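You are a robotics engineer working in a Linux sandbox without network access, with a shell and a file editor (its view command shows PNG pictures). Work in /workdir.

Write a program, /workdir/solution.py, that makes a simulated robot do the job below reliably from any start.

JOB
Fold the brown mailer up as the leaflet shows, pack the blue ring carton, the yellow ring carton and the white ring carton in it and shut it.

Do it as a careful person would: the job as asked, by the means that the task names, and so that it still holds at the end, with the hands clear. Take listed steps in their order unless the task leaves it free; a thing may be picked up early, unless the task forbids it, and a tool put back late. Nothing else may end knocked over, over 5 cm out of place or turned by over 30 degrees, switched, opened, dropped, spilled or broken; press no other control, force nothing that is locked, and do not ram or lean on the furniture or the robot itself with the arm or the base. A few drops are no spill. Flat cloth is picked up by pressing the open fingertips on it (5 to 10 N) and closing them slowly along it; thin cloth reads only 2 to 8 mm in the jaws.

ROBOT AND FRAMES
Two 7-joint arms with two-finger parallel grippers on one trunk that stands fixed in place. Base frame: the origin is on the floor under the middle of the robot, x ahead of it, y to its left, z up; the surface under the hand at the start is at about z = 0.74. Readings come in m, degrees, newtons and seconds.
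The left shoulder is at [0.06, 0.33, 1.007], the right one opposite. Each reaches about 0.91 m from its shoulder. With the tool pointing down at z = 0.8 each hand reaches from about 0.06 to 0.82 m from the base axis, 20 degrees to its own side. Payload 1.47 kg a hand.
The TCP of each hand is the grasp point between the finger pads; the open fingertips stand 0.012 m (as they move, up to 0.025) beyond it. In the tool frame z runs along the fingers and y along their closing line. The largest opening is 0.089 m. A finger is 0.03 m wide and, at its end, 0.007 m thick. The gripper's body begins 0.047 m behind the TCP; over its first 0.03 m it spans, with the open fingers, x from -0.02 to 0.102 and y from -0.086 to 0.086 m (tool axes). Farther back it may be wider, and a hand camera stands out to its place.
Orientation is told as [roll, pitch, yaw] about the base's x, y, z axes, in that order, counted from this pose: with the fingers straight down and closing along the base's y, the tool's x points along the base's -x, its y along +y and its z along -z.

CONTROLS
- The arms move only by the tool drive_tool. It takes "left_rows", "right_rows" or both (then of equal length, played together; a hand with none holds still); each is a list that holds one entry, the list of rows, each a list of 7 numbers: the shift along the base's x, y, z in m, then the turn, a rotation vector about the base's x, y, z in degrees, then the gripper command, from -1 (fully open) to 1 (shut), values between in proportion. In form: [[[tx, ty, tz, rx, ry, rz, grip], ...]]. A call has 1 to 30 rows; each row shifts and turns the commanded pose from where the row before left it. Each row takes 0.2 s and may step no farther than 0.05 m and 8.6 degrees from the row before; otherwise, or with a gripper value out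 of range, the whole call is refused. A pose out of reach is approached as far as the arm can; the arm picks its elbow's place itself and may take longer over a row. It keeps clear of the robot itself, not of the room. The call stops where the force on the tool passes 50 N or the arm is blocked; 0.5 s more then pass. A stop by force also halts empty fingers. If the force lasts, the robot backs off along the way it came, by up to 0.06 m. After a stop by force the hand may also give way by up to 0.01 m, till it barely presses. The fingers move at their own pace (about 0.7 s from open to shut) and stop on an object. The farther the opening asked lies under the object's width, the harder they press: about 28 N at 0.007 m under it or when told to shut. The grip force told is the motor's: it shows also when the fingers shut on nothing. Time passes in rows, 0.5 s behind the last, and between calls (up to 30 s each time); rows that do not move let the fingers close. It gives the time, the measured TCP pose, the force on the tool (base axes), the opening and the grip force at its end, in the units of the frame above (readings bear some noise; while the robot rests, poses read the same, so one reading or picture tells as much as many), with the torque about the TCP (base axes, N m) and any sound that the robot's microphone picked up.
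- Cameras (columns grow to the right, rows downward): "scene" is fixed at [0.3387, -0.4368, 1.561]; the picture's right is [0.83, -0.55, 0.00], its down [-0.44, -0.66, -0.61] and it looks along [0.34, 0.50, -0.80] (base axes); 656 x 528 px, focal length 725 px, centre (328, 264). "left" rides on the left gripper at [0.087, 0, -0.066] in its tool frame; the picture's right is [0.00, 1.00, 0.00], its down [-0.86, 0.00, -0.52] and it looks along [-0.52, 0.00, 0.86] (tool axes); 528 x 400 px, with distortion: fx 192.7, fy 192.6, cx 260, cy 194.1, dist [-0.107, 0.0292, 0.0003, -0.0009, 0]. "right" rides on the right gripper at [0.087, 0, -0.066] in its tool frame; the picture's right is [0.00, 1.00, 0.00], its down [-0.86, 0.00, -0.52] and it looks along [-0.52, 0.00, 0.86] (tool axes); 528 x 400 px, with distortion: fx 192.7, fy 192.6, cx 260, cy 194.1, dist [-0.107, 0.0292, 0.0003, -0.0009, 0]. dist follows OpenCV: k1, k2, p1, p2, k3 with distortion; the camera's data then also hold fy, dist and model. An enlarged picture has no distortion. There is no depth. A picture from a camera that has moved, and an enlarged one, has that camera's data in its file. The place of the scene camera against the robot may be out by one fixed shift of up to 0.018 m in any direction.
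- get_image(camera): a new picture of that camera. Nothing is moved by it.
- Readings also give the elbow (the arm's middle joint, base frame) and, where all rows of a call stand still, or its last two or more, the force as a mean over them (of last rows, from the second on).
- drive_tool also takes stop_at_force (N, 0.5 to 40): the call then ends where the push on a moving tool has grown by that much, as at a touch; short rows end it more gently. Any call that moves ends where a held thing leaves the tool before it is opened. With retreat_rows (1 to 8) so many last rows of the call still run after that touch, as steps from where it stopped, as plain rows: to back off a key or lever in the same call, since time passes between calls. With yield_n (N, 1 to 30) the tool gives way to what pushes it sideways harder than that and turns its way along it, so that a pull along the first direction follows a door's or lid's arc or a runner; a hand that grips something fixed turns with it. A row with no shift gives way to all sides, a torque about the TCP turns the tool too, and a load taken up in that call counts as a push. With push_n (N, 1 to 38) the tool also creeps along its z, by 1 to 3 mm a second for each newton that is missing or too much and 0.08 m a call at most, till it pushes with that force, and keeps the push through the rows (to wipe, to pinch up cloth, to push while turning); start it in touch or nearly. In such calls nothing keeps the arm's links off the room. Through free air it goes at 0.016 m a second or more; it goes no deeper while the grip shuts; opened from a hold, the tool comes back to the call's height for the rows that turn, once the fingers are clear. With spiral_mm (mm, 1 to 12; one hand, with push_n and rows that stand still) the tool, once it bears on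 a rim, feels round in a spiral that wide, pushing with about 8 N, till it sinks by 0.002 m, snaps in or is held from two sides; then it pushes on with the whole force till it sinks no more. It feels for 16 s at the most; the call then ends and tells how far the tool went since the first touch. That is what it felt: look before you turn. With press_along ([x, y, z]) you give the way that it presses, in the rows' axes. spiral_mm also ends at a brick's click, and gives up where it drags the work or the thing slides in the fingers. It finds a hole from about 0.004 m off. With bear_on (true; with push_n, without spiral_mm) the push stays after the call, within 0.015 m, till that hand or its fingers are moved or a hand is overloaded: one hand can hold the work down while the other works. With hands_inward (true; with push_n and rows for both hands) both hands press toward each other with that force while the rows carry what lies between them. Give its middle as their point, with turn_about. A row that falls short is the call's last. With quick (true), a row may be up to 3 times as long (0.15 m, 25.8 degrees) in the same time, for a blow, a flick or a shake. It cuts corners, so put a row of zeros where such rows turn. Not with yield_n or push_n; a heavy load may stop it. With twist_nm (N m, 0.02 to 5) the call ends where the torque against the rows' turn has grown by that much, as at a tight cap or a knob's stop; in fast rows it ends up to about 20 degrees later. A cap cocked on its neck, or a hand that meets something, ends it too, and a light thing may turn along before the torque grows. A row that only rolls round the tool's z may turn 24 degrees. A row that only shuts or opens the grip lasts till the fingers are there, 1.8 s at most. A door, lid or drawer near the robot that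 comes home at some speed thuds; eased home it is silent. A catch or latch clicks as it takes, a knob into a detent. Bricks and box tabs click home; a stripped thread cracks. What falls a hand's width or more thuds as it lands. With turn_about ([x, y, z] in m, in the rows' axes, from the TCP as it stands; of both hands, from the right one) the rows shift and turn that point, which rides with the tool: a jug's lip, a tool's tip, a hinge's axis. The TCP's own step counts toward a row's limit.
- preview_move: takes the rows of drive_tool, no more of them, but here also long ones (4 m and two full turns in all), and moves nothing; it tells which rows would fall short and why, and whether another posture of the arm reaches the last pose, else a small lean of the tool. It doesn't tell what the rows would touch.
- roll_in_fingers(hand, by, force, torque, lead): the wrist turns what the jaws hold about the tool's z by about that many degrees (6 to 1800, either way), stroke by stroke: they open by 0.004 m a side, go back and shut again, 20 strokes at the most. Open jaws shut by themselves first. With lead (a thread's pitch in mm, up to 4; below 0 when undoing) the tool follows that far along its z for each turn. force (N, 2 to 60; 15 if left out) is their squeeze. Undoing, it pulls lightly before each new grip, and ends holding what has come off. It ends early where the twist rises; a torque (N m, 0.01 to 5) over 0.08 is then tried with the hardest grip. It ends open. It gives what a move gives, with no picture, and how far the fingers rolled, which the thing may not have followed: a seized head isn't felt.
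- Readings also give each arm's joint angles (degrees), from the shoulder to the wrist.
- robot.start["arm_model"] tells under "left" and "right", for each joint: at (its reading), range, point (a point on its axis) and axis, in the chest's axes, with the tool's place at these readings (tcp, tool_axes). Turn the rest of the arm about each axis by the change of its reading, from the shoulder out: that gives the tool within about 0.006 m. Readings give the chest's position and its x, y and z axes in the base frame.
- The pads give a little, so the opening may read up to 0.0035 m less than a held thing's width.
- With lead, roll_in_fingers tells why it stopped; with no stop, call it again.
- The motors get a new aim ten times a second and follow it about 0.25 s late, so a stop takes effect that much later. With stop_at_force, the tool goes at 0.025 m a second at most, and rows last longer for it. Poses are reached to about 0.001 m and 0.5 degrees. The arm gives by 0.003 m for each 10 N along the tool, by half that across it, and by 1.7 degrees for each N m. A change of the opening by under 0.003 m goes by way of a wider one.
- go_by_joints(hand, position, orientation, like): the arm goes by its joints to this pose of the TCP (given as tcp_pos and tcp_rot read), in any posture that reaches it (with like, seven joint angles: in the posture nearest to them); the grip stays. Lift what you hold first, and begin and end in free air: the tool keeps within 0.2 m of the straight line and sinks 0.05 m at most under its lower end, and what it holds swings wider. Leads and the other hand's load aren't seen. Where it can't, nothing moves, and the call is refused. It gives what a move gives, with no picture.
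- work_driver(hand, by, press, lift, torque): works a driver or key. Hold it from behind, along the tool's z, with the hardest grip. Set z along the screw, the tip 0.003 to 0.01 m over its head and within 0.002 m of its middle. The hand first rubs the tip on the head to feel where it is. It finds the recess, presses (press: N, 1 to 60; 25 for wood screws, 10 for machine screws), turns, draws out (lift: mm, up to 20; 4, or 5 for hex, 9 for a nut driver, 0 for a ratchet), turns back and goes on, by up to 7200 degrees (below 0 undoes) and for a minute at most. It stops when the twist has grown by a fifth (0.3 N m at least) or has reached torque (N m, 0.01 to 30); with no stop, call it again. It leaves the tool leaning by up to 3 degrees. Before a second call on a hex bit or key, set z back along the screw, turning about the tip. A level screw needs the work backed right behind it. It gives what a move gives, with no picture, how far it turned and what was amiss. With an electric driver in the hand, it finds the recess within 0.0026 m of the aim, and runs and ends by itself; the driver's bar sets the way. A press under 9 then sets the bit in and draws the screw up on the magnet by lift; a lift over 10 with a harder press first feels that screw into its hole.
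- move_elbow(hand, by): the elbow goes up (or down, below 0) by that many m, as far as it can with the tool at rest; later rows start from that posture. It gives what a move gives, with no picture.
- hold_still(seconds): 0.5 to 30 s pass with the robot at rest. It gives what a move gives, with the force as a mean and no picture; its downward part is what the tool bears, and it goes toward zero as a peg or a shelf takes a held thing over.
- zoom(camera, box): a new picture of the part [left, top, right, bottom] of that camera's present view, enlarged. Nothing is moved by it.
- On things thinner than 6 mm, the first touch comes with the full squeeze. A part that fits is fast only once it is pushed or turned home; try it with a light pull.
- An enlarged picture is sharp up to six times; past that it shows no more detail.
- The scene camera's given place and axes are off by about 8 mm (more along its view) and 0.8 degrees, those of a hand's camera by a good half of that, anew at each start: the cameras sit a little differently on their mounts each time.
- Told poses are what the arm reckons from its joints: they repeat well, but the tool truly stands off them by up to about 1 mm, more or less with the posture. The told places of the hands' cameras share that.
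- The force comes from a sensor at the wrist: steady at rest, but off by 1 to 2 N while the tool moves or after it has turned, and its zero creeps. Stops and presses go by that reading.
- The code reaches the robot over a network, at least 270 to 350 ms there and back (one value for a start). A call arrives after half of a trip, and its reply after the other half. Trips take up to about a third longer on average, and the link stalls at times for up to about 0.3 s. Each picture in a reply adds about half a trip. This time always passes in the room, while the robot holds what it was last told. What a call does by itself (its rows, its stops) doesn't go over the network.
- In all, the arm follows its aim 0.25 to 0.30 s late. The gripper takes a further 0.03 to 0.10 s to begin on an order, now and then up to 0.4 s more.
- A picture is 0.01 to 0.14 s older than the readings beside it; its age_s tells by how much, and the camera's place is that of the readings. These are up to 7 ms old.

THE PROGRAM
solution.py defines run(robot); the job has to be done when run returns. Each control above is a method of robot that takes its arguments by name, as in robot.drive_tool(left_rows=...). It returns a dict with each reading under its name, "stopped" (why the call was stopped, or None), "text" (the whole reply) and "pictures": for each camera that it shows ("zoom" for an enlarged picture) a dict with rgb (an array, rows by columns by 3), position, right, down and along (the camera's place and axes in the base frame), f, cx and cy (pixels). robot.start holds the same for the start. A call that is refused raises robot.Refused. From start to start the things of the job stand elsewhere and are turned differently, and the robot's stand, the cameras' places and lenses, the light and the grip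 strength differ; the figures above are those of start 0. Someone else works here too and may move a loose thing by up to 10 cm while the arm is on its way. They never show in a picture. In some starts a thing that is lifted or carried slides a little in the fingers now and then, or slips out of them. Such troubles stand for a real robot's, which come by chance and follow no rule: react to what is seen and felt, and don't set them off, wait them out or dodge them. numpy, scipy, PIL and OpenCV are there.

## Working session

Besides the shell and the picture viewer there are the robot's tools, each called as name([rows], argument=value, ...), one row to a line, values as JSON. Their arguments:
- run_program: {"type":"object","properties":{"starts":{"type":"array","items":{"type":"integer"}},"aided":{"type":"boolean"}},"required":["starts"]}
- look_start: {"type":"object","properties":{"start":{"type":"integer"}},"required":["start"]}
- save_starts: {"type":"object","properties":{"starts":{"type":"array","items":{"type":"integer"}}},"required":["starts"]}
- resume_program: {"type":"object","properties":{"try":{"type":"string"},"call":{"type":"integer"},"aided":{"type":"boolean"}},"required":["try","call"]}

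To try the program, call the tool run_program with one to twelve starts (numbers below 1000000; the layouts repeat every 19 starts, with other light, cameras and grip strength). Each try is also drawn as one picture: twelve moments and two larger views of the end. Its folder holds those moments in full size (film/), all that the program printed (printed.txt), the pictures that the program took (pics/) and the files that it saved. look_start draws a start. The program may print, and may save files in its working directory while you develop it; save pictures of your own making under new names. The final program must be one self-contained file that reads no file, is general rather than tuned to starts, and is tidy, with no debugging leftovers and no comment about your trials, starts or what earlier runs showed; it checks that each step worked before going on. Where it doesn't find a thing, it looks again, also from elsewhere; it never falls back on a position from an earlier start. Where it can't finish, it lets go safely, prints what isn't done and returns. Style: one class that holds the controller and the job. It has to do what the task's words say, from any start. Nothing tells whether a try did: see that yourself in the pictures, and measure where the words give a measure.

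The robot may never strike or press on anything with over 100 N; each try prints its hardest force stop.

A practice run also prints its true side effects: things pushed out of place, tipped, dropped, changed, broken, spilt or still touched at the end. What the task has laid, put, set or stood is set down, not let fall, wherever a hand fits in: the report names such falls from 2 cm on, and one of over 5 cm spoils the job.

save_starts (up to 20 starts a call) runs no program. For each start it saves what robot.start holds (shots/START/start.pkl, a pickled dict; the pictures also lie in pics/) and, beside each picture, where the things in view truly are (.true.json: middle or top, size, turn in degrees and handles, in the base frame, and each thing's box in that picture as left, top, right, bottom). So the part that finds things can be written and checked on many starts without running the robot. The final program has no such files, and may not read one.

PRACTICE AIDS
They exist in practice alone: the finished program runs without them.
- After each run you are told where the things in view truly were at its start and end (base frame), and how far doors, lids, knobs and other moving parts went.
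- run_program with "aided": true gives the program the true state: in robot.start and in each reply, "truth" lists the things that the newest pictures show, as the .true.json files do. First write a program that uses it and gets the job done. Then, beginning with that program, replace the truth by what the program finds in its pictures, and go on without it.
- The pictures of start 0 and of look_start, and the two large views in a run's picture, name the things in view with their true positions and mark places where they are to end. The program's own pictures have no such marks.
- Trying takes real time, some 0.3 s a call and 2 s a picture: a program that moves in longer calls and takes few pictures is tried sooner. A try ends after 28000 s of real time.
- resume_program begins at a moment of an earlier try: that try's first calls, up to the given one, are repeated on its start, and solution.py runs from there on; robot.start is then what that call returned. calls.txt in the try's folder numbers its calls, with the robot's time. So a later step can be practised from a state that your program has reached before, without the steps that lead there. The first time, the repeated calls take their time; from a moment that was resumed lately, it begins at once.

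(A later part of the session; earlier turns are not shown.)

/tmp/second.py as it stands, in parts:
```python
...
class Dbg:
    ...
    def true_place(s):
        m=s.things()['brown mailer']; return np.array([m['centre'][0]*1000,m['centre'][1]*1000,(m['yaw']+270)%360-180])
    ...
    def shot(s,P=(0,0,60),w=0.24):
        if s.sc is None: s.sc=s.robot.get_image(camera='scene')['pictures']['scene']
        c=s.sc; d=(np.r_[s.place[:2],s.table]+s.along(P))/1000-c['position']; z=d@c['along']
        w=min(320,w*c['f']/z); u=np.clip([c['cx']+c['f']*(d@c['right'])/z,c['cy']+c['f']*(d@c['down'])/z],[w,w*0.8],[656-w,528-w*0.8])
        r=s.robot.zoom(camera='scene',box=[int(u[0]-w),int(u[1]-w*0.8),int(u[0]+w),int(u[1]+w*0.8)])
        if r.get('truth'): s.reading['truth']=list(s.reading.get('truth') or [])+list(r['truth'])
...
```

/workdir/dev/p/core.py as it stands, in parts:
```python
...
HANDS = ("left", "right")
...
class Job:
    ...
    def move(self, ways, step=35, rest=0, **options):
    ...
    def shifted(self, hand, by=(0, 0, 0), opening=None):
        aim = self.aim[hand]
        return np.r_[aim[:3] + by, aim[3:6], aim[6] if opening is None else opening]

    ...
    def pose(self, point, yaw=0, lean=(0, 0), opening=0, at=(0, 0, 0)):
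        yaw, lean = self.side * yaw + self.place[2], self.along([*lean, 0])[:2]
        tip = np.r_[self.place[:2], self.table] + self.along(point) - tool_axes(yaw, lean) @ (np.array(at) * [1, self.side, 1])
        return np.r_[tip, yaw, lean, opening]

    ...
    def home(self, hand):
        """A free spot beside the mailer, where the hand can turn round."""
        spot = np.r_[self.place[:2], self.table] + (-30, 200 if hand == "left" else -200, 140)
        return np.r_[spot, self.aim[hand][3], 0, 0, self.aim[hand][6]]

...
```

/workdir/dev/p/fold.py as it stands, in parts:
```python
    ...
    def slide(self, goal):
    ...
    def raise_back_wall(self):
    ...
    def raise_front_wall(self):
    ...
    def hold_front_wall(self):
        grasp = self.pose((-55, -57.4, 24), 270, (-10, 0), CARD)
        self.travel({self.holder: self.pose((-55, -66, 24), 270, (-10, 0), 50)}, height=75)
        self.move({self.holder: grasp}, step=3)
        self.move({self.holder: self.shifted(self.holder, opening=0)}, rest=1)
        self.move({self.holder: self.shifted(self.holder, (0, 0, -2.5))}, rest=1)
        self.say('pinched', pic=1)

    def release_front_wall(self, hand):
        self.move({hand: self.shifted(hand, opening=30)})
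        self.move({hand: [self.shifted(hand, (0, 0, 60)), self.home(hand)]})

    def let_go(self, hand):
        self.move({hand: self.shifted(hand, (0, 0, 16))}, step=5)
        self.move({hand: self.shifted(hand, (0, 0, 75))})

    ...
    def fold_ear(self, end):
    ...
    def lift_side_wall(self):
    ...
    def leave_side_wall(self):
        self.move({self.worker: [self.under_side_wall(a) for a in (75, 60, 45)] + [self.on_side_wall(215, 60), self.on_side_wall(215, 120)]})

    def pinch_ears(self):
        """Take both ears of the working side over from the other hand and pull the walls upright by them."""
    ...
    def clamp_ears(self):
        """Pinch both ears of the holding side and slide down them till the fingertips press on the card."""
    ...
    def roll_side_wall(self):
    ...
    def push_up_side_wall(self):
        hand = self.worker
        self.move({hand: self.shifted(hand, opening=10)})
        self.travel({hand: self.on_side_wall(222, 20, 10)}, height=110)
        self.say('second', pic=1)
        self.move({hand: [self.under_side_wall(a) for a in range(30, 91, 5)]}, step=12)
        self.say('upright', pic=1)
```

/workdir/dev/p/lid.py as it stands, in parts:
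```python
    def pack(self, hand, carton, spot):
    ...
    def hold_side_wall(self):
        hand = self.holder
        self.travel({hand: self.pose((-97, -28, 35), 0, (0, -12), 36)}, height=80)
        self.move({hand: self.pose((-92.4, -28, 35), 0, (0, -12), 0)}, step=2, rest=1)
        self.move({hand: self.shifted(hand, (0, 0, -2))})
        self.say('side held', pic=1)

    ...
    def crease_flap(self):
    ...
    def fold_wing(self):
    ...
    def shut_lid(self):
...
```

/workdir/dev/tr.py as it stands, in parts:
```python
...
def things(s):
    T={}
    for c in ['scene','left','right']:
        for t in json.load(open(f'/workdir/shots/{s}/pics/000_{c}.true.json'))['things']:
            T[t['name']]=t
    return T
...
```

```bash
cd /workdir/dev; cat p/fold.py
```

```text
    def pockets(self, slack, height, sense=1):
        return {"right": self.pose((152.7 + slack, sense * (74.5 + slack), height)), "left": self.pose((-152.7 - slack, -sense * (74.5 + slack), height))}

    def slide(self, goal):
        self.side = 1
        self.travel(self.pockets(7, 12), height=60)
        self.move(self.pockets(7, -1.5), step=4)
        self.say('down')
        self.move(self.pockets(0.7, -1.5), step=3)
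        self.say('caged')
        ways = []
        for self.place in np.linspace(self.place, goal, 12):
            ways.append(self.pockets(0.7, -1.5))
        self.move({hand: [w[hand] for w in ways] for hand in HANDS}, step=10)
        self.say('slid')
        self.move(self.pockets(7, -1.5), step=4)
        self.move(self.pockets(7, 40))

    def raise_back_wall(self):
        self.side = 1
        self.travel({"left": self.pose((-25, -104, 12), 0, (-10, 0), at=(-14, 0, 0)), "right": self.pose((150, 180, 19), -90, (62, 0))}, height=60)
        self.move({"left": self.shifted("left", (0, 0, -24))}, step=3, rest=2)
        self.say('seesaw', pic=2)
        self.move({"right": self.pose((100, 180, 19), -90, (62, 0))}, step=15)
        self.move({"left": self.shifted("left", (0, 0, 24))}, step=4)
        self.say('let')
        self.travel({"left": self.pose((-15, -35, 23), 0, (0, -30), OPEN, at=(14, 0, 0))}, height=45)
        self.press("left", 20)
        self.say('held', pic=1)
        for a0, a1 in ((20, 50), (55, 85), (90, 120)):
            self.move({"right": [self.behind_lid(a) for a in range(a0, a1 + 1, 5)]}, step=11)
            self.say(f'sweep{a1}', pic=a1>60)
        self.move({"right": [self.on_back_wall(120, x, r) for x, r in ((85, 95), (75, 62), (75, 45))]}, step=10)
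        self.say('onwall', pic=2)
        for a in (130, 140, 150, 155, 160, 165, 170):
            self.move({"right": self.on_back_wall(a)}, step=3)
            self.say(f'push{a}', pic=(a == 160) * 2)
            if np.linalg.norm(self.force("right")) > 28: break
        self.move({"right": [self.on_back_wall(a) for a in (150, 135, 120)] + [self.pose(p, -180, (45, 0)) for p in ((80, 70, 45), (100, 140, 45), (190, 140, 60))]}, step=12)
        self.say('back', pic=2)

    def behind_lid(self, angle):
        y, z = polar(125, angle) + polar(np.interp(angle, (15, 90), (26, 15)), angle - 90) + (57.4, 1.5)
        return self.pose((100, y, z), np.interp(angle, (60, 120), (-90, -180)), (np.interp(angle, (60, 120), (62, 50)), 0))

    def on_back_wall(self, angle, x=75, radius=45):
        y, z = polar(radius, angle) + polar(5.5, angle - 90) + (57.4, 1.5)
        return self.pose((x, y, z), -180, (40, 0), at=(-12, 5, -4))

    def on_front_wall(self, angle, radius=45):
        y, z = polar(radius, angle) + polar(1.5, angle - 90) + (57.4, 1.5)
        return self.pose((75, -y, z), -270, (10, -10), at=(14, -6.5, 0))

    def raise_front_wall(self):
        self.move({"left": self.shifted("left", (0, 0, 15))}, step=5)
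        self.travel({"left": self.pose((-50, 2, 9), 0, (0, -6), OPEN, at=(14, 0, 0))}, height=15)
        self.press("left", 6)
        self.say('hold')
        self.move({"right": [self.pose((210, 100, 80), -180, (10, 0)), self.pose((210, -100, 80), -180, (10, 0)), self.pose((170, -135, 80), -180, (0, 0)), self.pose((120, -135, 40), -270, (0, -20))]})
        self.move({"right": [self.pose((60, y, z), -270, (10, -20)) for y, z in ((-140, 0), (-135, -31))]})
        self.say('below', pic=1)
        for a0, a1 in ((0, 40), (50, 80), (90, 100)):
            way = []
            for a in range(a0, a1 + 1, 10):
                y, z = polar(51, a) + polar(1.5, a - 90) + (57.4, 1.5)
                way.append(self.pose((65, -y, z), -270, (10, np.interp(a, (40, 100), (-20, -10))), at=(0, -13.5, -np.interp(a, (0, 100), (28, 18)))))
            self.move({"right": way}, step=5)
            self.say(f'up{a1}', pic=a1<90)
        for a in (120, 140, 146):
            self.move({"right": self.on_front_wall(a)}, step=3)
            self.say(f'push{a}', pic=(a == 160) * 2)
            if np.linalg.norm(self.force("right")) > 28: break
        self.move({"right": [self.on_front_wall(a) for a in (135, 120, 100, 80, 60)]}, step=12)
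        self.let_go("left")
        self.move({hand: self.home(hand) for hand in HANDS})
        self.say('back', pic=2)

    def hold_front_wall(self):
        grasp = self.pose((-55, -57.4, 24), 270, (-10, 0), CARD)
        self.travel({self.holder: self.pose((-55, -66, 24), 270, (-10, 0), 50)}, height=75)
        self.move({self.holder: grasp}, step=3)
        self.move({self.holder: self.shifted(self.holder, opening=0)}, rest=1)
        self.move({self.holder: self.shifted(self.holder, (0, 0, -2.5))}, rest=1)
        self.say('pinched', pic=1)

    def release_front_wall(self, hand):
        self.move({hand: self.shifted(hand, opening=30)})
        self.move({hand: [self.shifted(hand, (0, 0, 60)), self.home(hand)]})

    def let_go(self, hand):
        self.move({hand: self.shifted(hand, (0, 0, 16))}, step=5)
        self.move({hand: self.shifted(hand, (0, 0, 75))})

    def on_ear(self, end, angle, radius=36):
        x, y = polar(radius, angle) + polar(1.5, angle - 90)
        lean = (np.interp(angle, (30, 120), (28, 5)), np.interp(angle, (50, 140), (0, -27))) if end > 0 else (5, 0)
        return self.pose((92.6 + x, end * (59 - y + 6.5 * np.cos(np.radians(angle))), 27), -270, lean, at=(-15, 0, -2))

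    def fold_ear(self, end):
        start = self.on_ear(end, 0, 33) + np.r_[self.along((0, end * 38, 0)), 0, 0, 0, 0]
        outside = start + np.r_[self.along((20, 0, 50)), 0, 0, 0, 0]
        self.travel({self.worker: outside}, height=65)
        self.move({self.worker: start}, step=20)
        self.say('ear0', pic=end > 0)
        self.move({self.worker: [self.on_ear(end, a) for a in np.linspace(0, 174 if end > 0 else 153, 12)]}, step=10)
        self.say('ear', pic=1)
        self.move({self.worker: [self.on_ear(end, a) for a in (140, 110, 80, 50)] + [self.above(self.on_ear(end, 30, 75), 50)]}, step=20)
        self.say('ear done', pic=2*(end>0))

    def on_side_wall(self, x, z, lean=0, opening=60):
        """The inner finger's back edge at this point."""
        return self.pose((x, -3, z), 0, (lean, 0), opening, at=(0, opening / 2 + 6.5, 0))

    def tilted(self, pose, tilt):
        """The holding hand's pose with the mailer tipped about the crease on its side."""
        return self.above(self.turned(pose, (-95.8, 0, 0), (0, -1, 0), tilt), tilt / 3)

    def lift_side_wall(self):
        hand, level = self.worker, self.aim[self.holder]
        self.travel({hand: self.on_side_wall(228, 5)}, height=70)
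        self.move({self.holder: [self.tilted(level, t) for t in (2, 4, 6, 7)]}, rest=1)
        self.say('tilted', pic=1)
        self.move({hand: self.on_side_wall(212, 8)}, step=5)
        self.say('preload')
        self.move({hand: [self.under_side_wall(a) for a in range(20, 51, 5)], self.holder: [self.tilted(level, t) for t in range(6, -1, -1)]}, step=12)
        self.say('half', pic=1)
        self.move({hand: [self.under_side_wall(a) for a in range(55, 91, 5)]}, step=12)
        self.say('upright', pic=1)

    def under_side_wall(self, angle):
        x, z = polar(110, angle) + (95.8 + 8.5, -np.interp(angle, (20, 90), (26, 20)))
        return self.on_side_wall(x, z, np.interp(angle, (20, 45), (0, 10)))

    def leave_side_wall(self):
        self.move({self.worker: [self.under_side_wall(a) for a in (75, 60, 45)] + [self.on_side_wall(215, 60), self.on_side_wall(215, 120)]})

    def pinch_ears(self):
        """Take both ears of the working side over from the other hand and pull the walls upright by them."""
        hand = self.worker
        self.travel({hand: self.pose((98, 1, 26), 0, opening=30)}, height=120)
        self.move({self.holder: self.shifted(self.holder, opening=36)})
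        self.move({hand: self.pose((92.6, 1, 26), 0, opening=CARD)}, step=2)
        self.move({hand: self.shifted(hand, opening=0), self.holder: self.shifted(self.holder, (0, 0, 60))}, rest=1)
        self.say('ears pinched', pic=1)
        self.move({hand: self.pose((92.6, 0, 5), 0)}, step=3, rest=1)
        self.say('ears down', pic=1)

    def clamp_ears(self):
        """Pinch both ears of the holding side and slide down them till the fingertips press on the card."""
        hand = self.holder
        self.travel({hand: self.pose((-97, 0, 18), 0, opening=30)}, height=80)
        self.move({hand: self.pose((-92.6, 0, 18), 0, opening=CARD)}, step=2)
        self.move({hand: self.shifted(hand, opening=0)}, rest=1)
        self.press(hand, 15)
        self.say('clamped', pic=1)

    def roll_side_wall(self):
        hand = self.worker
        way = [self.on_side_wall(*(polar(np.interp(a, (0, 90), (36, 46)), 90 + a) + polar(np.interp(a, (0, 90), (1.5, 5)), a) + (95.8, 56.5)), 10) for a in range(10, 91, 10)]
        self.move({hand: way}, step=8)
        self.say('over', pic=2)
        for angles in ((100, 110), (120, 130), (140, 150), (158, 166), (173, 180)):
            way = []
            for a in angles:
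                x, z = polar(33, 90 + a) + polar(1.5, a) + (89, 56.5)
                lean = np.interp(a, (110, 160), (10, 0))
                opening = (np.interp(a, (100, 120), (108, 97.3)) - x) / np.cos(np.radians(lean))
                way.append(self.pose((x, -3, z), 0, (lean, 0), opening, at=(0, opening / 2, 0)))
            self.move({hand: way}, step=2.5)
            self.say(f'roll{a}', pic=a in (110, 150))
        self.move({hand: self.shifted(hand, opening=0)}, rest=2)
        self.say('squeezed', pic=2)

    def push_up_side_wall(self):
        hand = self.worker
        self.move({hand: self.shifted(hand, opening=10)})
        self.travel({hand: self.on_side_wall(222, 20, 10)}, height=110)
        self.say('second', pic=1)
        self.move({hand: [self.under_side_wall(a) for a in range(30, 91, 5)]}, step=12)
        self.say('upright', pic=1)
```

```bash
cd /workdir/dev; cat p/lid.py; cat p/dbg.py; cat mk.sh; for i in 3 4 5; do echo "--- main$i"; cat main$i.py; done; cat log.sh; cat off.py
```

```text
    def pack(self, hand, carton, spot):
        x, y, turn = carton
        yaw = wrap(turn - (60 if hand == "left" else -60), 180) + (60 if hand == "left" else -60)
        grasp = np.r_[np.array([x, y]) - polar(12, yaw), self.table + 11, yaw, 0, 0, 70]
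        self.travel({hand: grasp}, height=80)
        self.move({hand: self.shifted(hand, opening=30)}, rest=2)
        self.say('grasped')
        self.move({hand: self.shifted(hand, (0, 0, 68))})
        self.say('lifted')
        over = self.pose((spot[0], spot[1] - 12, 79), opening=30)
        self.move({hand: [over, self.above(over, -55)]}, step=25)
        self.move({hand: self.above(over, -68)}, step=3, stop_at_force=3)
        self.say('set', pic=1)
        self.move({hand: self.shifted(hand, opening=44)}, rest=1)
        self.move({hand: self.shifted(hand, (0, 0, 70))})

    def hold_side_wall(self):
        hand = self.holder
        self.travel({hand: self.pose((-97, -28, 35), 0, (0, -12), 36)}, height=80)
        self.move({hand: self.pose((-92.4, -28, 35), 0, (0, -12), 0)}, step=2, rest=1)
        self.move({hand: self.shifted(hand, (0, 0, -2))})
        self.say('side held', pic=1)

    def on_lid(self, pose):
        """A pose made for an upright lid, leaned back with the open lid."""
        return self.turned(pose, (0, 60, 56.8), (-1, 0, 0), 17)

    def on_flap(self, bend, opening=0, back=0):
        """Astride the tuck flap, which is bent by this angle."""
        x, z = polar(back, 65) + (40, 192)
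        return self.on_lid(self.turned(self.pose((x, 60, z), -90, (25, 0), opening), (0, 60, 168.3), (1, 0, 0), bend))

    def crease_flap(self):
        hand = self.worker
        self.travel({hand: self.on_flap(0, 60, 50)}, height=235)
        self.move({hand: self.on_flap(0, 60)}, step=20)
        self.move({hand: self.on_flap(0)}, rest=1)
        self.say('flap', pic=1)
        self.move({hand: [self.on_flap(bend) for bend in np.linspace(7, 105, 15)]}, step=10)
        self.say('bent', pic=2)
        self.move({hand: [self.on_flap(bend) for bend in np.linspace(98, 56, 7)]}, step=10)
        self.move({hand: self.on_flap(56, 30)})
        self.move({hand: self.on_flap(56, 30, 50)})
        self.say('flap done', pic=1)

    def on_wing(self, x, forward, opening=42):
        """The inner corner of the front finger's pad at this offset from the wing's crease."""
        return self.on_lid(self.pose((84.4 + x, 60 - forward, 118), -90, (50, 0), opening, at=(15, -opening / 2, 0)))

    def astride_wing(self, bend, opening=0, back=0):
        x, z = polar(back, 45) + (115, 123)
        return self.on_lid(self.turned(self.pose((x, 60, z), -90, (45, 0), opening), (84.4, 60, 0), (0, 0, -1), bend))

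    def fold_wing(self):
        hand = self.worker
        self.travel({hand: self.astride_wing(0, 46, 55)}, height=150)
        self.move({hand: self.astride_wing(0, 46)}, step=20)
        self.move({hand: self.astride_wing(0)}, rest=1)
        self.move({hand: [self.astride_wing(bend) for bend in np.linspace(7, 84, 12)]}, step=10)
        self.say('twisted', pic=2)
        self.move({hand: [self.astride_wing(bend) for bend in np.linspace(77, 42, 6)]}, step=10)
        self.move({hand: self.astride_wing(42, 26)})
        self.move({hand: [self.astride_wing(42, 26, 50), self.on_wing(56, 24), self.on_wing(42, 8)]}, step=20)
        self.say('behind', pic=1)
        for p in ((28, 20), (16, 25), (0, 24)):
            self.move({hand: self.on_wing(*p)}, step=8)
            self.say('wing')
        self.move({hand: [self.on_wing(-12, 24, 32), self.on_wing(-22, 21, 26), self.on_wing(-28, 15, 18)]}, step=6)
        self.say('in', pic=1)
        self.move({hand: self.on_wing(-28, 6, 7)}, step=4, rest=1)
        self.say('flat', pic=2)
        self.move({hand: [self.on_wing(-26, 20, 34), self.on_wing(0, 30), self.on_wing(45, 30)]}, step=15)
        self.say('wing done', pic=1)

    def over_box(self, y, z, lean, opening):
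        """The middle of the front fingertip at (y, z), the jaws closing from front to back."""
        return self.turned(self.pose((22, y, z), -90, (12, 0), opening, at=(-12, -opening / 2 - 3.2, -1.5)), (0, y, z), (1, 0, 0), lean)

    def on_flap_face(self, gape, bend, opening=30):
        """The front fingertip on the outside of the flap, with the lid open by gape and the flap bent by bend."""
        slope = gape - bend
        y, z = polar(111.5, gape) + polar(np.interp(slope, (-85, 50), (26, 33)), slope) + polar(5, slope + 90)
        return self.over_box(np.interp(bend, (75, 95), (56.5, 61)) - y, 56.8 + z, np.interp(slope, (-10, 40), (15, 0)), opening)

    def shut_lid(self):
        hand = self.worker
        backstop = lambda *point: self.pose(point, 180, (-14, 10), 80, at=(-16, 0, -4))
        self.travel({self.holder: backstop(-215, 85, 50)})
        self.travel({hand: self.on_flap_face(120, 55)}, height=225)
        self.say('over', pic=1)
        self.move({hand: [self.on_flap_face(gape, np.interp(gape, (80, 105), (72, 55))) for gape in range(110, 49, -10)]}, step=10)
        self.say('wings in', pic=2)
        self.move({hand: self.on_flap_face(42, 72)}, step=10)
        self.move({self.holder: [backstop(-10, 85, 40), backstop(-10, 61, 40)]}, step=25)
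        self.say('backed', pic=1)
        for p in ((39, 85, 40), (37, 96, 50), (34, 106, 60), (26, 106, 70), (18, 104, 70)):
            self.move({hand: self.on_flap_face(*p)}, step=4)
            self.say('tuck', pic=1 + (p[0] == 34))
        self.move({hand: self.over_box(-54, 63, 3, 66)}, step=4)
        self.say('tucked', pic=1)
        self.move({hand: [self.over_box(-75, 64, 2, 66), self.over_box(-105, 64, 0, 66), self.over_box(-105, 55, 0, 66)]}, step=6, rest=1)
        self.say('pressed', pic=1)
        self.move({hand: self.shifted(hand, (0, 0, 50))})
        self.say('shut', pic=2)

SH={'front wall':'F','back wall':'B','lid':'lid','tuck flap':'tuck'}
for sd in ('left','right'):
    for a,b_ in (('front ear','fe'),('back ear','be'),('outer wall','o'),('wall top','t'),('inner wall','i'),('lid wing','w')): SH[sd+' '+a]=sd[0].upper()+b_
class Dbg:
    def begin(s,keep=False):
        s.log=open('log.txt','w'); s.known={}; s.fake=type(s.robot).__name__=='Sim'; s.shown={}; s.sc=(s.robot.start.get('pictures') or {}).get('scene')
        for h in HANDS:
            s.aim[h][6]=0 if s.opening(h)<1 or s.reading.get(h+'_grasp_force',0)>10 else round(s.opening(h)); s.aim[h]=s.measured(h)
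        if not s.fake:
            real=s.robot; rec=open('rec.txt','w')
            class W:
                def __getattr__(w,n): return getattr(real,n)
                def drive_tool(w,**k): return w.rec(real.drive_tool(**k))
                def go_by_joints(w,**k): return w.rec(real.go_by_joints(**k))
                def rec(w,r):
                    print(repr([[list(map(float,r[h+x])) for x in ('_tcp_pos','_tcp_rot','_joint angles')] for h in HANDS]),file=rec,flush=True); s.n+=1; return r
            s.robot=W()
        s.n=0
    def resume(s,side,**yaws):
        s.side=side; s.place=s.true_place()
        for h,y in yaws.items(): s.aim[h][3]=y; s.aim[h]=s.measured(h)
    def things(s):
        t=s.reading.get('truth') or []
        if isinstance(t,dict): t=t['things']
        return {x['name']:x for x in t}
    def true_place(s):
        m=s.things()['brown mailer']; return np.array([m['centre'][0]*1000,m['centre'][1]*1000,(m['yaw']+270)%360-180])
    def say(s,tag,hs=None,pic=False,**view):
        if pic==2 and not s.fake: s.shot()
        T=s.things(); f=lambda v,d=0:'('+' '.join(f'{x:.{d}f}' for x in v)+')'; M=turn_about([0,0,1],s.place[2]-90); o=np.r_[s.place[:2],s.table]
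        t=f"{tag} t{s.reading['time_s']:.0f} "
        for h in hs or HANDS:
            t+=h[0].upper()+f((s.measured(h)[:3]-o)@M)+'f'+f(s.force(h)@M)+(f"w{s.opening(h):.1f} " if 1<s.opening(h)<88 else ' ')
        m=T.get('brown mailer')
        if m: t+='M'+f((np.array(m['centre'])*1000-o)@M,1)+f"{(s.true_place()[2]-s.place[2]+180)%360-180:.1f}/{m['tilt']:.0f} "
        for k,v in SH.items():
            if 'brown mailer '+k in T:
                a=T['brown mailer '+k]['now']
                if abs(a-s.shown.get(v,0))>0.9: t+=f'{v}={a:.0f} '; s.shown[v]=a
        for l in s.reading.get('text','').split('\n'):
            if 'sound' in l or 'click' in l or 'thud' in l: t+=' ['+l[:80]+']'
        if s.fake:
            if s.robot.notes: t+=' !'+' '.join(f'{k}={v:.0f}' for k,v in s.robot.notes.items()); s.robot.notes={}
            if pic: s.robot.snap(tag,**view)
        print(t,file=s.log,flush=True)
    def shot(s,P=(0,0,60),w=0.24):
        if s.sc is None: s.sc=s.robot.get_image(camera='scene')['pictures']['scene']
        c=s.sc; d=(np.r_[s.place[:2],s.table]+s.along(P))/1000-c['position']; z=d@c['along']
        w=min(320,w*c['f']/z); u=np.clip([c['cx']+c['f']*(d@c['right'])/z,c['cy']+c['f']*(d@c['down'])/z],[w,w*0.8],[656-w,528-w*0.8])
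        r=s.robot.zoom(camera='scene',box=[int(u[0]-w),int(u[1]-w*0.8),int(u[0]+w),int(u[1]+w*0.8)])
        if r.get('truth'): s.reading['truth']=list(s.reading.get('truth') or [])+list(r['truth'])
def run(robot):
    import traceback
    if 'left_tcp_pos' not in robot.start: robot.start=robot.hold_still(seconds=0.5)
    s=Dev(robot); s.begin()
    try: s.main()
    except Exception as e:
        print('EXC',[(f.name,f.lineno) for f in traceback.extract_tb(e.__traceback__)[1:]],repr(e)[:300],file=s.log); s.say('end',pic=2)
    s.log.flush()
    return s
#!/bin/bash
# usage: mk.sh file...  (parts in dev/p) ; stdin = last part
cd /workdir; (for f in "$@"; do cat dev/p/$f.py; done; cat dev/p/dbg.py; cat) > solution.py
--- main3
class Dev(Job,Dbg):
    def main(s):
        say=s.say; s.say=lambda t,**k:None if t.startswith(('ear0','ear done','tilted','preload','roll1')) else say(t,**k)
        s.resume(1,right=-270); s.hold_front_wall(); s.fold_ear(1); s.fold_ear(-1)
        s.side=-1; s.hold_front_wall(); s.release_front_wall('left'); s.fold_ear(1); s.fold_ear(-1); s.lift_side_wall(); s.leave_side_wall(); s.pinch_ears()
        s.clamp_ears(); s.push_up_side_wall(); s.roll_side_wall()
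        s.side=1; s.move({'right':s.pose((92.6,0,5),0,opening=10)},step=4); s.lift_side_wall(); s.roll_side_wall()
        s.move({h:s.shifted(h,opening=30) for h in HANDS}); s.move({h:[s.shifted(h,(0,0,60)),s.home(h)] for h in HANDS}); s.say('sides',pic=2)
--- main4
class Dev(Job,Dbg):
    def main(s):
        s.say=lambda t,**k:None
        s.resume(-1); q=s.robot.d.qpos; q[-21:]=np.ravel([p+[.758,.707,0,0,.707] for p in ([.477,.117],[.477,.023],[.438,.07])])
        s.hold_side_wall(); s.fold_wing(); s.side=1; s.hold_side_wall(); s.release_front_wall('right'); s.crease_flap(); s.fold_wing(); s.release_front_wall('left')
--- main5
class Dev(Job,Dbg):
    def main(s):
        say=s.say; s.say=lambda t,**k:say(t,**k,**(dict(az=-80,el=12,w=.2) if s.fake else {}))
        s.resume(1); s.shut_lid(); s.let_go('left'); s.say('end',pic=1)
#!/bin/bash
cd /workdir; date +%T; d=$(ls -d runs/* | tail -1); echo $d; cat $d/log.txt | grep -v -E '^(left|right)_|^chest|^time_s|joints allow'
"""run solution.py in the stand-in: off.py [edge|start=N] [load=name] [save=name]"""
import sys,os; sys.path.insert(0,'/workdir/dev')
from sim import *
A=dict(a.split('=') for a in sys.argv[1:]); os.chdir('/tmp')
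if 'load' in A:
    r=pickle.load(open('/tmp/'+A['load']+'.pk','rb')); r.frames=[]; r.start.update(r.reply())
elif 'start' in A: r=Sim(int(A['start']))
else: e=float(A.get('edge',.39)); r=Sim(16,pose=(e+.065,0,-90),edge=e,cartons=False)
G={}; exec(compile(open('/workdir/solution.py').read(),'/workdir/solution.py','exec'),G); s=G['run'](r)
print(open('log.txt').read(),end='')
if r.frames: r.film(int(A.get('cols',4)))
if 'save' in A: pickle.dump(r,open('/tmp/'+A['save']+'.pk','wb'))
```

```bash
cd /workdir/dev; cat tr.py cam.py mont.py; cat main.py main2.py; python3 -c "
from tr import *
for s in range(19):
    T=things(s)
    print(s, ' | '.join(f\"{k.split()[0]} {T[k]['centre'][0]*1000:.0f},{T[k]['centre'][1]*1000:.0f},{T[k]['yaw']:.0f}\" for k in ('brown mailer','blue ring carton','yellow ring carton','white ring carton','steel flask') if k in T))
print(things(16)['blue ring carton']); print(list(things(16)))
"
```

```text
import json,sys
def things(s):
    T={}
    for c in ['scene','left','right']:
        for t in json.load(open(f'/workdir/shots/{s}/pics/000_{c}.true.json'))['things']:
            T[t['name']]=t
    return T
if __name__=='__main__':
    for s in range(19):
        T=things(s)
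        print('---',s)
        for n,t in T.items():
            if 'size' in t: print('  ',n,t.get('centre',t.get('top')),t['size'],t['yaw'])
    names=set()
    for s in range(19): names|=set(things(s))
    print(sorted(names))
import numpy as np, json, cv2
from PIL import Image
def load(f):
    c=json.load(open(f[:-4]+'.json')); c={k:(np.array(v) if isinstance(v,list) else v) for k,v in c.items()}
    c['rgb']=np.array(Image.open(f).convert('RGB')); return c
def proj(c,P):
    d=np.asarray(P,float)-c['position']; z=d@c['along']; x=d@c['right']/z; y=d@c['down']/z
    if c.get('dist') is not None:
        k1,k2,p1,p2,k3=c['dist']; r2=x*x+y*y; k=1+k1*r2+k2*r2*r2+k3*r2**3
        x,y=x*k+2*p1*x*y+p2*(r2+2*x*x), y*k+p1*(r2+2*y*y)+2*p2*x*y
    return np.stack([c['cx']+c['f']*x,c['cy']+c.get('fy',c['f'])*y],-1)
def ortho(c,o,ex,ey,xr,yr,res):
    X,Y=np.meshgrid(np.arange(xr[0],xr[1],res),np.arange(yr[1],yr[0],-res))
    P=np.array(o)+X[...,None]*ex+Y[...,None]*ey
    uv=(proj(c,P)-0.5).astype(np.float32)
    return cv2.remap(c['rgb'],uv[...,0],uv[...,1],cv2.INTER_CUBIC)
import sys,glob
from PIL import Image, ImageDraw
def mont(files,out,cols=3,w=None):
    ims=[Image.open(f).convert('RGB') for f in files]
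    if w: ims=[im.resize((w,int(im.size[1]*w/im.size[0])),Image.LANCZOS) for im in ims]
    W=max(i.size[0] for i in ims);H=max(i.size[1] for i in ims)
    cols=min(cols,len(ims))
    M=Image.new('RGB',(W*cols,H*((len(ims)+cols-1)//cols)))
    for i,(im,f) in enumerate(zip(ims,files)):
        ImageDraw.Draw(im).text((3,3),f.split('/')[-1],fill=(255,255,0))
        M.paste(im,((i%cols)*W,(i//cols)*H))
    M.save(out)
if __name__=='__main__':
    cols=int(sys.argv[1]); w=int(sys.argv[2])
    mont(sys.argv[3:],'/workdir/view/m.png',cols,w or None)
class Dev(Job,Dbg):
    def main(s):
        say=s.say; s.say=lambda *a,**k:None
        s.place=s.true_place(); s.slide([455,20,0]); s.place=s.true_place(); s.raise_back_wall(); s.place=s.true_place(); s.raise_front_wall()
        s.say=say; s.say('walls')
        s.place=s.true_place(); s.hold_front_wall(); s.fold_ear(1); s.fold_ear(-1)
        s.side=-1; s.hold_front_wall(); s.release_front_wall('left'); s.fold_ear(1); s.fold_ear(-1); s.lift_side_wall(); s.roll_side_wall()
class Dev(Job,Dbg):
    def main(s):
        s.place=s.true_place(); s.hold_front_wall(); s.fold_ear(-1); s.fold_ear(1)
        s.side=-1; s.hold_front_wall(); s.release_front_wall('left'); s.fold_ear(-1); s.fold_ear(1); s.lift_side_wall(); s.roll_side_wall()
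0 brown 505,-10,-65 | blue 482,283,174 | yellow 588,339,168 | white 727,-226,-135 | steel 615,505,-90
1 brown 365,43,-102 | blue 539,316,100 | yellow 363,286,-63 | white 405,-338,-94
2 brown 593,-113,-127 | blue 501,346,47 | yellow 633,158,147 | white 475,-361,-4
3 brown 552,73,-110 | blue 597,442,-86 | yellow 537,354,-85 | white 590,-293,19
4 brown 602,-201,16 | blue 499,282,166 | yellow 707,187,62 | white 514,-432,150
5 brown 550,38,-90 | blue 608,414,-159 | yellow 652,272,158 | white 548,-255,-45
6 brown 590,48,55 | blue 700,361,-112 | yellow 530,318,27 | white 583,-233,-174
7 brown 566,217,-121 | blue 553,499,-3 | yellow 759,316,150 | white 695,-135,137 | steel 665,605,-90
8 brown 675,-36,52 | blue 593,309,45 | yellow 771,264,45 | white 580,-287,145
9 brown 613,-125,131 | blue 454,315,-16 | yellow 600,251,-44 | white 595,-439,4 | steel 615,405,-90
10 brown 555,104,-87 | blue 788,429,7 | yellow 699,334,130 | white 665,-198,48
11 brown 569,-108,-40 | blue 622,238,20 | yellow 756,249,20 | white 739,-365,35 | steel 615,455,-90
12 brown 573,36,-55 | blue 723,304,-106 | yellow 601,381,-71 | white 645,-299,-105
13 brown 584,-22,-114 | blue 662,249,-76 | yellow 819,181,9 | white 574,-379,57 | steel 665,405,-90
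14 brown 603,130,-154 | blue 753,283,115 | yellow 562,310,115 | white 598,-275,-160
15 brown 554,15,-103 | blue 542,297,111 | yellow 755,246,-92 | white 796,-273,-89
16 brown 498,74,-91 | blue 582,338,153 | yellow 723,434,169 | white 572,-263,160 | steel 615,555,-90
17 brown 520,-53,-88 | blue 551,239,35 | yellow 675,116,172 | white 726,-304,83
18 brown 571,66,-120 | blue 546,335,27 | yellow 716,325,28 | white 631,-203,-23
{'name': 'blue ring carton', 'centre': [0.582, 0.338, 0.754], 'size': [0.038, 0.06, 0.028], 'yaw': 153.0, 'tilt': 0, 'foot_top_z': [0.74, 0.768], 'box': [429, 181, 464, 208]}
['brown mailer', 'blue ring carton', 'brown mailer inside', 'yellow ring carton', 'white ring carton', 'brown mailer left inner wall', 'brown mailer right inner wall', 'brown mailer left wall top', 'brown mailer right wall top', 'brown mailer left front ear', 'brown mailer right front ear', 'brown mailer right outer wall', 'brown mailer left outer wall', 'brown mailer right back ear', 'brown mailer left back ear', 'steel flask']
```

```bash
cd /workdir/dev; cat > main6.py <<'E'
class Dev(Job,Dbg):
    def re(s):
        if not s.fake: s.shot()
        s.place=s.true_place()
    def main(s):
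        say=s.say; s.say=lambda *a,**k:None
        C={n:s.things()[n+' ring carton'] for n in ('blue','yellow','white')}; C={n:(c['centre'][0]*1000,c['centre'][1]*1000,c['yaw']+90) for n,c in C.items()}
        s.place=s.true_place(); s.slide([455,70,0]); s.re(); s.raise_back_wall(); s.re(); s.raise_front_wall(); s.re()
        s.say=lambda t,**k:None if t.startswith(('ear0','ear done','tilted','preload')) else say(t,**k)
        s.say('walls')
        s.hold_front_wall(); s.fold_ear(1); s.fold_ear(-1)
        s.side=-1; s.hold_front_wall(); s.release_front_wall('left'); s.fold_ear(1); s.fold_ear(-1); s.lift_side_wall(); s.leave_side_wall(); s.pinch_ears()
        s.clamp_ears(); s.push_up_side_wall(); s.roll_side_wall()
        s.side=1; s.move({'right':s.pose((92.6,0,5),0,opening=10)},step=4); s.lift_side_wall(); s.roll_side_wall()
        s.move({h:s.shifted(h,opening=30) for h in HANDS}); s.move({h:[s.shifted(h,(0,0,60)),s.home(h)] for h in HANDS}); s.say('sides',pic=2)
        s.re(); s.pack('left',C['blue'],(-47,20)); s.pack('left',C['yellow'],(47,20)); s.move({'left':s.home('left')}); s.pack('right',C['white'],(0,-19)); s.say('packed',pic=2); s.re()
        s.side=-1; s.hold_side_wall(); s.fold_wing(); s.side=1; s.hold_side_wall(); s.release_front_wall('right'); s.crease_flap(); s.fold_wing(); s.release_front_wall('left')
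        s.re(); s.shut_lid(); s.let_go('left'); s.say('end',pic=2)
E
./mk.sh core fold lid < main6.py; time python3 off.py start=16 cols=8 | cut -c1-220 | tail -60
```

```text
over t218 L(-86 -3 56)f(-1 0 3)w60.0 R(93 -0 3)f(-1 1 21)w2.9 M(0.0 1.8 1.6)0.1/0 Lbe=90 Lo=90 Lt=70 Li=17 
roll110 t220 L(-80 -3 44)f(-0 0 3)w46.0 R(93 -0 3)f(-1 1 21)w2.9 M(0.0 1.8 1.6)0.1/0 Lt=86 Li=23 
roll130 t222 L(-81 -3 36)f(-1 0 3)w35.4 R(93 -0 3)f(-1 1 20)w2.9 M(0.0 1.8 1.6)0.1/0 Lo=88 Lt=94 Li=35 
roll150 t223 L(-85 -3 29)f(-1 0 3)w26.7 R(93 -0 3)f(-1 1 20)w2.9 M(0.0 1.8 1.6)0.1/0 Li=54 
roll166 t225 L(-88 -3 26)f(-0 0 2)w18.4 R(93 -0 3)f(-1 1 20)w2.9 M(0.0 1.8 1.6)0.1/0 Lo=89 Li=70 
roll180 t226 L(-92 -3 24)f(0 0 -0)w9.8 R(93 -0 3)f(-1 1 20)w2.9 M(0.0 1.8 1.6)0.1/0 Lt=90 Li=90  [sound: a click] !clickL=1
squeezed t228 L(-92 -3 24)f(-0 0 1)w9.6 R(93 -0 3)f(-1 1 20)w2.9 M(0.0 1.8 1.6)0.1/0 
half t238 L(-93 -3 24)f(-2 -0 0)w9.6 R(212 -3 55)f(1 0 0)w59.8 M(-0.9 1.9 1.6)0.0/0 F=85 B=85 lid=-17 Rfe=85 Rbe=84 Ro=40 Rt=8 Ri=7 
upright t240 L(-93 -3 24)f(-1 -0 0)w9.6 R(141 -3 84)f(1 0 0)w59.8 M(-0.7 1.9 1.5)0.0/0 Rfe=88 Rbe=88 Ro=83 Rt=7 Ri=6 
over t243 L(-93 -3 24)f(-1 -0 0)w9.6 R(86 -3 56)f(1 0 3)w60.0 M(-0.9 2.0 1.6)0.0/0 Rfe=90 Rbe=90 Ro=90 Rt=70 Ri=17 
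roll110 t246 L(-93 -3 24)f(-1 -0 0)w9.6 R(80 -3 44)f(0 0 3)w46.0 M(-0.4 2.0 1.6)0.0/0 Ro=87 Rt=86 Ri=24 
roll130 t247 L(-93 -3 23)f(-1 -0 -0)w9.6 R(80 -3 36)f(0 -0 3)w35.1 M(-0.4 2.0 1.6)0.0/0 Ro=89 Rt=91 Ri=37 
roll150 t249 L(-93 -3 23)f(-1 -0 -0)w9.6 R(84 -3 30)f(0 0 3)w26.6 M(-0.6 2.1 1.6)0.0/0 Ri=58 
roll166 t251 L(-93 -3 23)f(-1 -0 -0)w9.6 R(88 -3 26)f(0 0 2)w18.5 M(-0.4 2.1 1.6)0.0/0 Rt=90 Ri=75 
roll180 t252 L(-92 -3 23)f(-0 -0 -0)w9.6 R(92 -3 24)f(0 0 0)w9.8 M(-0.0 2.2 1.6)0.1/0 Ro=90 Ri=90  [sound: a click] !clickR=1
squeezed t253 L(-92 -3 23)f(-0 -0 -0)w9.6 R(92 -3 24)f(0 0 1)w9.6 M(-0.1 2.2 1.6)0.1/0 
sides t257 L(-200 -29 140)f(-0 -0 0)w30.0 R(200 -31 140)f(0 -0 0)w30.0 M(-0.1 2.2 1.6)0.1/0 
grasped t265 L(-256 116 11)f(0 0 -0)w37.8 R(200 -34 140)f(-0 0 0)w30.0 M(0.0 0.0 1.5)-0.0/0 
lifted t266 L(-256 116 79)f(0 -0 -0)w37.7 R(200 -34 140)f(0 -0 0)w30.0 M(0.0 0.0 1.5)-0.0/0 
set t272 L(-47 8 14)f(0 0 0)w37.8 R(200 -34 140)f(0 -0 0)w30.0 M(167.0 -97.0 -3.8)33.8/13 lid=-19  !Lw/leftmknuck=0 Lw/leftmlink=0 Lw/leftbody=26 tuck/rightpouter=0
grasped t283 L(-350 261 11)f(0 0 0)w37.8 R(200 -34 140)f(0 -0 0)w30.0 M(167.0 -96.9 -3.7)33.9/13  !tuck/rightpouter=0
lifted t285 L(-350 261 79)f(-0 -0 -0)w37.7 R(200 -34 140)f(0 -0 0)w30.0 M(167.0 -96.9 -3.7)33.9/13  !tuck/rightpouter=0
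set t292 L(47 8 13)f(0 0 0)w37.8 R(200 -34 140)f(0 -0 0)w30.0 M(183.7 -114.2 -5.2)52.6/9  !tuck/rightpouter=1 leftcam/tuck=1
grasped t305 L(-200 -28 140)f(-0 0 0)w44.0 R(323 111 11)f(-0 -0 0)w37.8 M(277.0 -237.7 -657.8)-79.1/141 lid=-17  !tuck/rightpouter=0
lifted t306 L(-200 -28 140)f(0 -0 0)w44.0 R(323 111 79)f(-0 -0 -0)w37.7 M(277.0 -237.7 -657.8)-79.1/141 
set t312 L(-200 -28 140)f(0 -0 0)w44.0 R(0 -31 14)f(-0 -0 0)w37.8 M(277.0 -237.7 -657.8)-79.1/141 
packed t315 L(-200 -28 140)f(-0 -0 0)w44.0 R(0 -31 84)f(0 0 0)w44.0 M(277.0 -237.7 -657.8)-79.1/141 
side held t327 L(-296 -429 140)f(0 0 0)w44.0 R(92 -28 33)f(0 -0 -0) M(0.0 -0.0 -657.8)-0.0/141  !WIDE right=508
twisted t339 L(-88 50 129)f(0 -0 0) R(92 -28 33)f(0 -0 0) M(0.0 -0.0 -657.8)-0.0/141  !WIDE right=508 REACH left[]=70
behind t347 L(-136 87 101)f(0 0 -0)w42.0 R(92 -28 33)f(-0 0 0) M(0.0 -0.0 -657.8)-0.0/141  !WIDE right=508 REACH left[]=61
wing t349 L(-122 75 104)f(0 -0 0)w42.0 R(92 -28 33)f(0 -0 0) M(0.0 -0.0 -657.8)-0.0/141  !REACH left[]=57 WIDE right=508
wing t350 L(-110 71 106)f(0 -0 0)w42.0 R(92 -28 33)f(0 -0 0) M(0.0 -0.0 -657.8)-0.0/141  !REACH left[]=47 WIDE right=508
wing t351 L(-94 72 105)f(0 0 -0)w42.0 R(92 -28 33)f(0 -0 0) M(0.0 -0.0 -657.8)-0.0/141  !REACH left[]=43 WIDE right=508
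in t354 L(-66 69 106)f(0 0 0)w18.0 R(92 -28 33)f(0 -0 0) M(0.0 -0.0 -657.8)-0.0/141  !REACH left[]=41 WIDE right=508
flat t355 L(-66 72 105)f(-0 0 0)w7.0 R(92 -28 33)f(0 -0 0) M(0.0 -0.0 -657.8)-0.0/141  !REACH left[]=34 WIDE right=508
wing done t357 L(-139 66 107)f(-0 -0 -0)w42.0 R(92 -28 33)f(0 -0 0) M(0.0 -0.0 -657.8)-0.0/141  !REACH left[]=55 WIDE right=508
side held t368 L(-92 -28 33)f(0 -0 -0) R(92 -28 33)f(0 -0 0) M(0.0 -0.0 -657.8)-0.0/141  !REACH left[]=55 WIDE right=508
flap t381 L(-92 -28 33)f(0 -0 0) R(40 100 186)f(0 0 -0) M(0.0 -0.0 -657.8)-0.0/141  !WIDE right=530
bent t385 L(-92 -28 33)f(0 -0 0) R(40 69 164)f(-0 -0 -0) M(0.0 -0.0 -657.8)-0.0/141  !REACH right[2]=11 WIDE right=658
flap done t390 L(-92 -28 33)f(0 -0 0) R(61 49 217)f(0 -0 0)w30.0 M(0.0 -0.0 -657.8)-0.0/141  !WIDE right=652
twisted t401 L(-92 -28 33)f(0 -0 0) R(88 50 129)f(-0 -0 0) M(0.0 -0.0 -657.8)-0.0/141  !WIDE right=687 REACH right[2, 4]=9
behind t409 L(-92 -28 33)f(0 -0 0) R(136 87 101)f(-0 0 -0)w42.0 M(0.0 -0.0 -657.8)-0.0/141  !WIDE right=683 REACH right[2, 4]=7 REACH right[4]=8
wing t410 L(-92 -28 33)f(0 -0 0) R(122 75 104)f(-0 -0 0)w42.0 M(0.0 -0.0 -657.8)-0.0/141  !WIDE right=552
wing t412 L(-92 -28 33)f(0 -0 0) R(110 71 106)f(-0 -0 0)w42.0 M(0.0 -0.0 -657.8)-0.0/141  !WIDE right=544
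wing t413 L(-92 -28 33)f(0 -0 0) R(94 72 105)f(-0 0 -0)w42.0 M(0.0 -0.0 -657.8)-0.0/141  !WIDE right=543
in t415 L(-92 -28 33)f(0 -0 0) R(66 69 106)f(-0 0 0)w18.0 M(0.0 -0.0 -657.8)-0.0/141  !WIDE right=528 REACH right[1, 2, 4]=17
flat t417 L(-92 -28 33)f(0 -0 0) R(66 72 105)f(0 0 0)w7.0 M(0.0 -0.0 -657.8)-0.0/141  !REACH right[1, 2, 4]=17 WIDE right=525
wing done t419 L(-92 -28 33)f(0 -0 0) R(139 66 107)f(0 -0 -0)w42.0 M(0.0 -0.0 -657.8)-0.0/141  !REACH right[1, 2, 4]=16 WIDE right=598
over t434 L(-214 100 43)f(0 0 -0)w79.9 R(10 121 186)f(0 0 -0)w30.0 M(0.0 -0.0 -657.8)-0.0/141  !WIDE right=607 REACH left[]=41 REACH right[1, 2]=52
wings in t439 L(-214 100 43)f(-0 -0 -0)w79.9 R(10 -27 142)f(0 -0 -0)w30.0 M(0.0 -0.0 -657.8)-0.0/141  !REACH left[]=40 REACH right[1, 2]=49 WIDE right=686
backed t443 L(-9 76 33)f(0 -0 -0)w79.9 R(10 -37 127)f(0 0 0)w30.0 M(0.0 -0.0 -657.8)-0.0/141  !REACH left[]=40 WIDE right=625 ARMGAP-=-4
tuck t445 L(-9 76 33)f(0 -0 -0)w79.9 R(10 -29 117)f(0 0 -0)w40.0 M(0.0 -0.0 -657.8)-0.0/141  !WIDE right=619 ARMGAP-=-13
tuck t446 L(-9 76 33)f(0 0 -0)w79.9 R(10 -19 111)f(0 0 -0)w49.9 M(0.0 -0.0 -657.8)-0.0/141  !WIDE right=623 ARMGAP-=-13
tuck t448 L(-9 76 33)f(0 0 -0)w79.9 R(10 -13 105)f(0 0 -0)w59.9 M(0.0 -0.0 -657.8)-0.0/141  !WIDE right=623 ARMGAP-=-14
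tuck t449 L(-9 76 33)f(0 0 -0)w79.9 R(10 -12 92)f(-0 0 -0)w69.9 M(0.0 -0.0 -657.8)-0.0/141  !WIDE right=621 ARMGAP-=-14
tuck t451 L(-9 76 33)f(-0 -0 -0)w79.9 R(10 -15 77)f(-0 -0 -0)w69.9 M(0.0 -0.0 -657.8)-0.0/141  !WIDE right=610 ARMGAP-=-15
tucked t453 L(-9 76 33)f(-0 -0 -0)w79.9 R(10 -18 66)f(-0 -0 -0)w65.9 M(0.0 -0.0 -657.8)-0.0/141  !WIDE right=679 ARMGAP-=-18 HANDGAP-body/pouter=-12
pressed t456 L(-9 76 33)f(-0 -0 -0)w79.9 R(10 -69 56)f(0 -0 0)w65.9 M(0.0 -0.0 -657.8)-0.0/141  !WIDE right=676 ARMGAP-=-18 HANDGAP-body/pouter=-15
shut t457 L(-9 76 33)f(0 0 -0)w79.9 R(10 -69 106)f(0 -0 0)w65.9 M(0.0 -0.0 -657.8)-0.0/141  !WIDE right=650 ARMGAP-=-15
end t460 L(-9 76 124)f(-0 0 0)w79.9 R(10 -69 106)f(-0 -0 0)w65.9 M(0.0 -0.0 -657.8)-0.0/141  !WIDE right=650 ARMGAP-=-14
real	0m55.420s
user	0m55.365s
sys	0m0.065s
```

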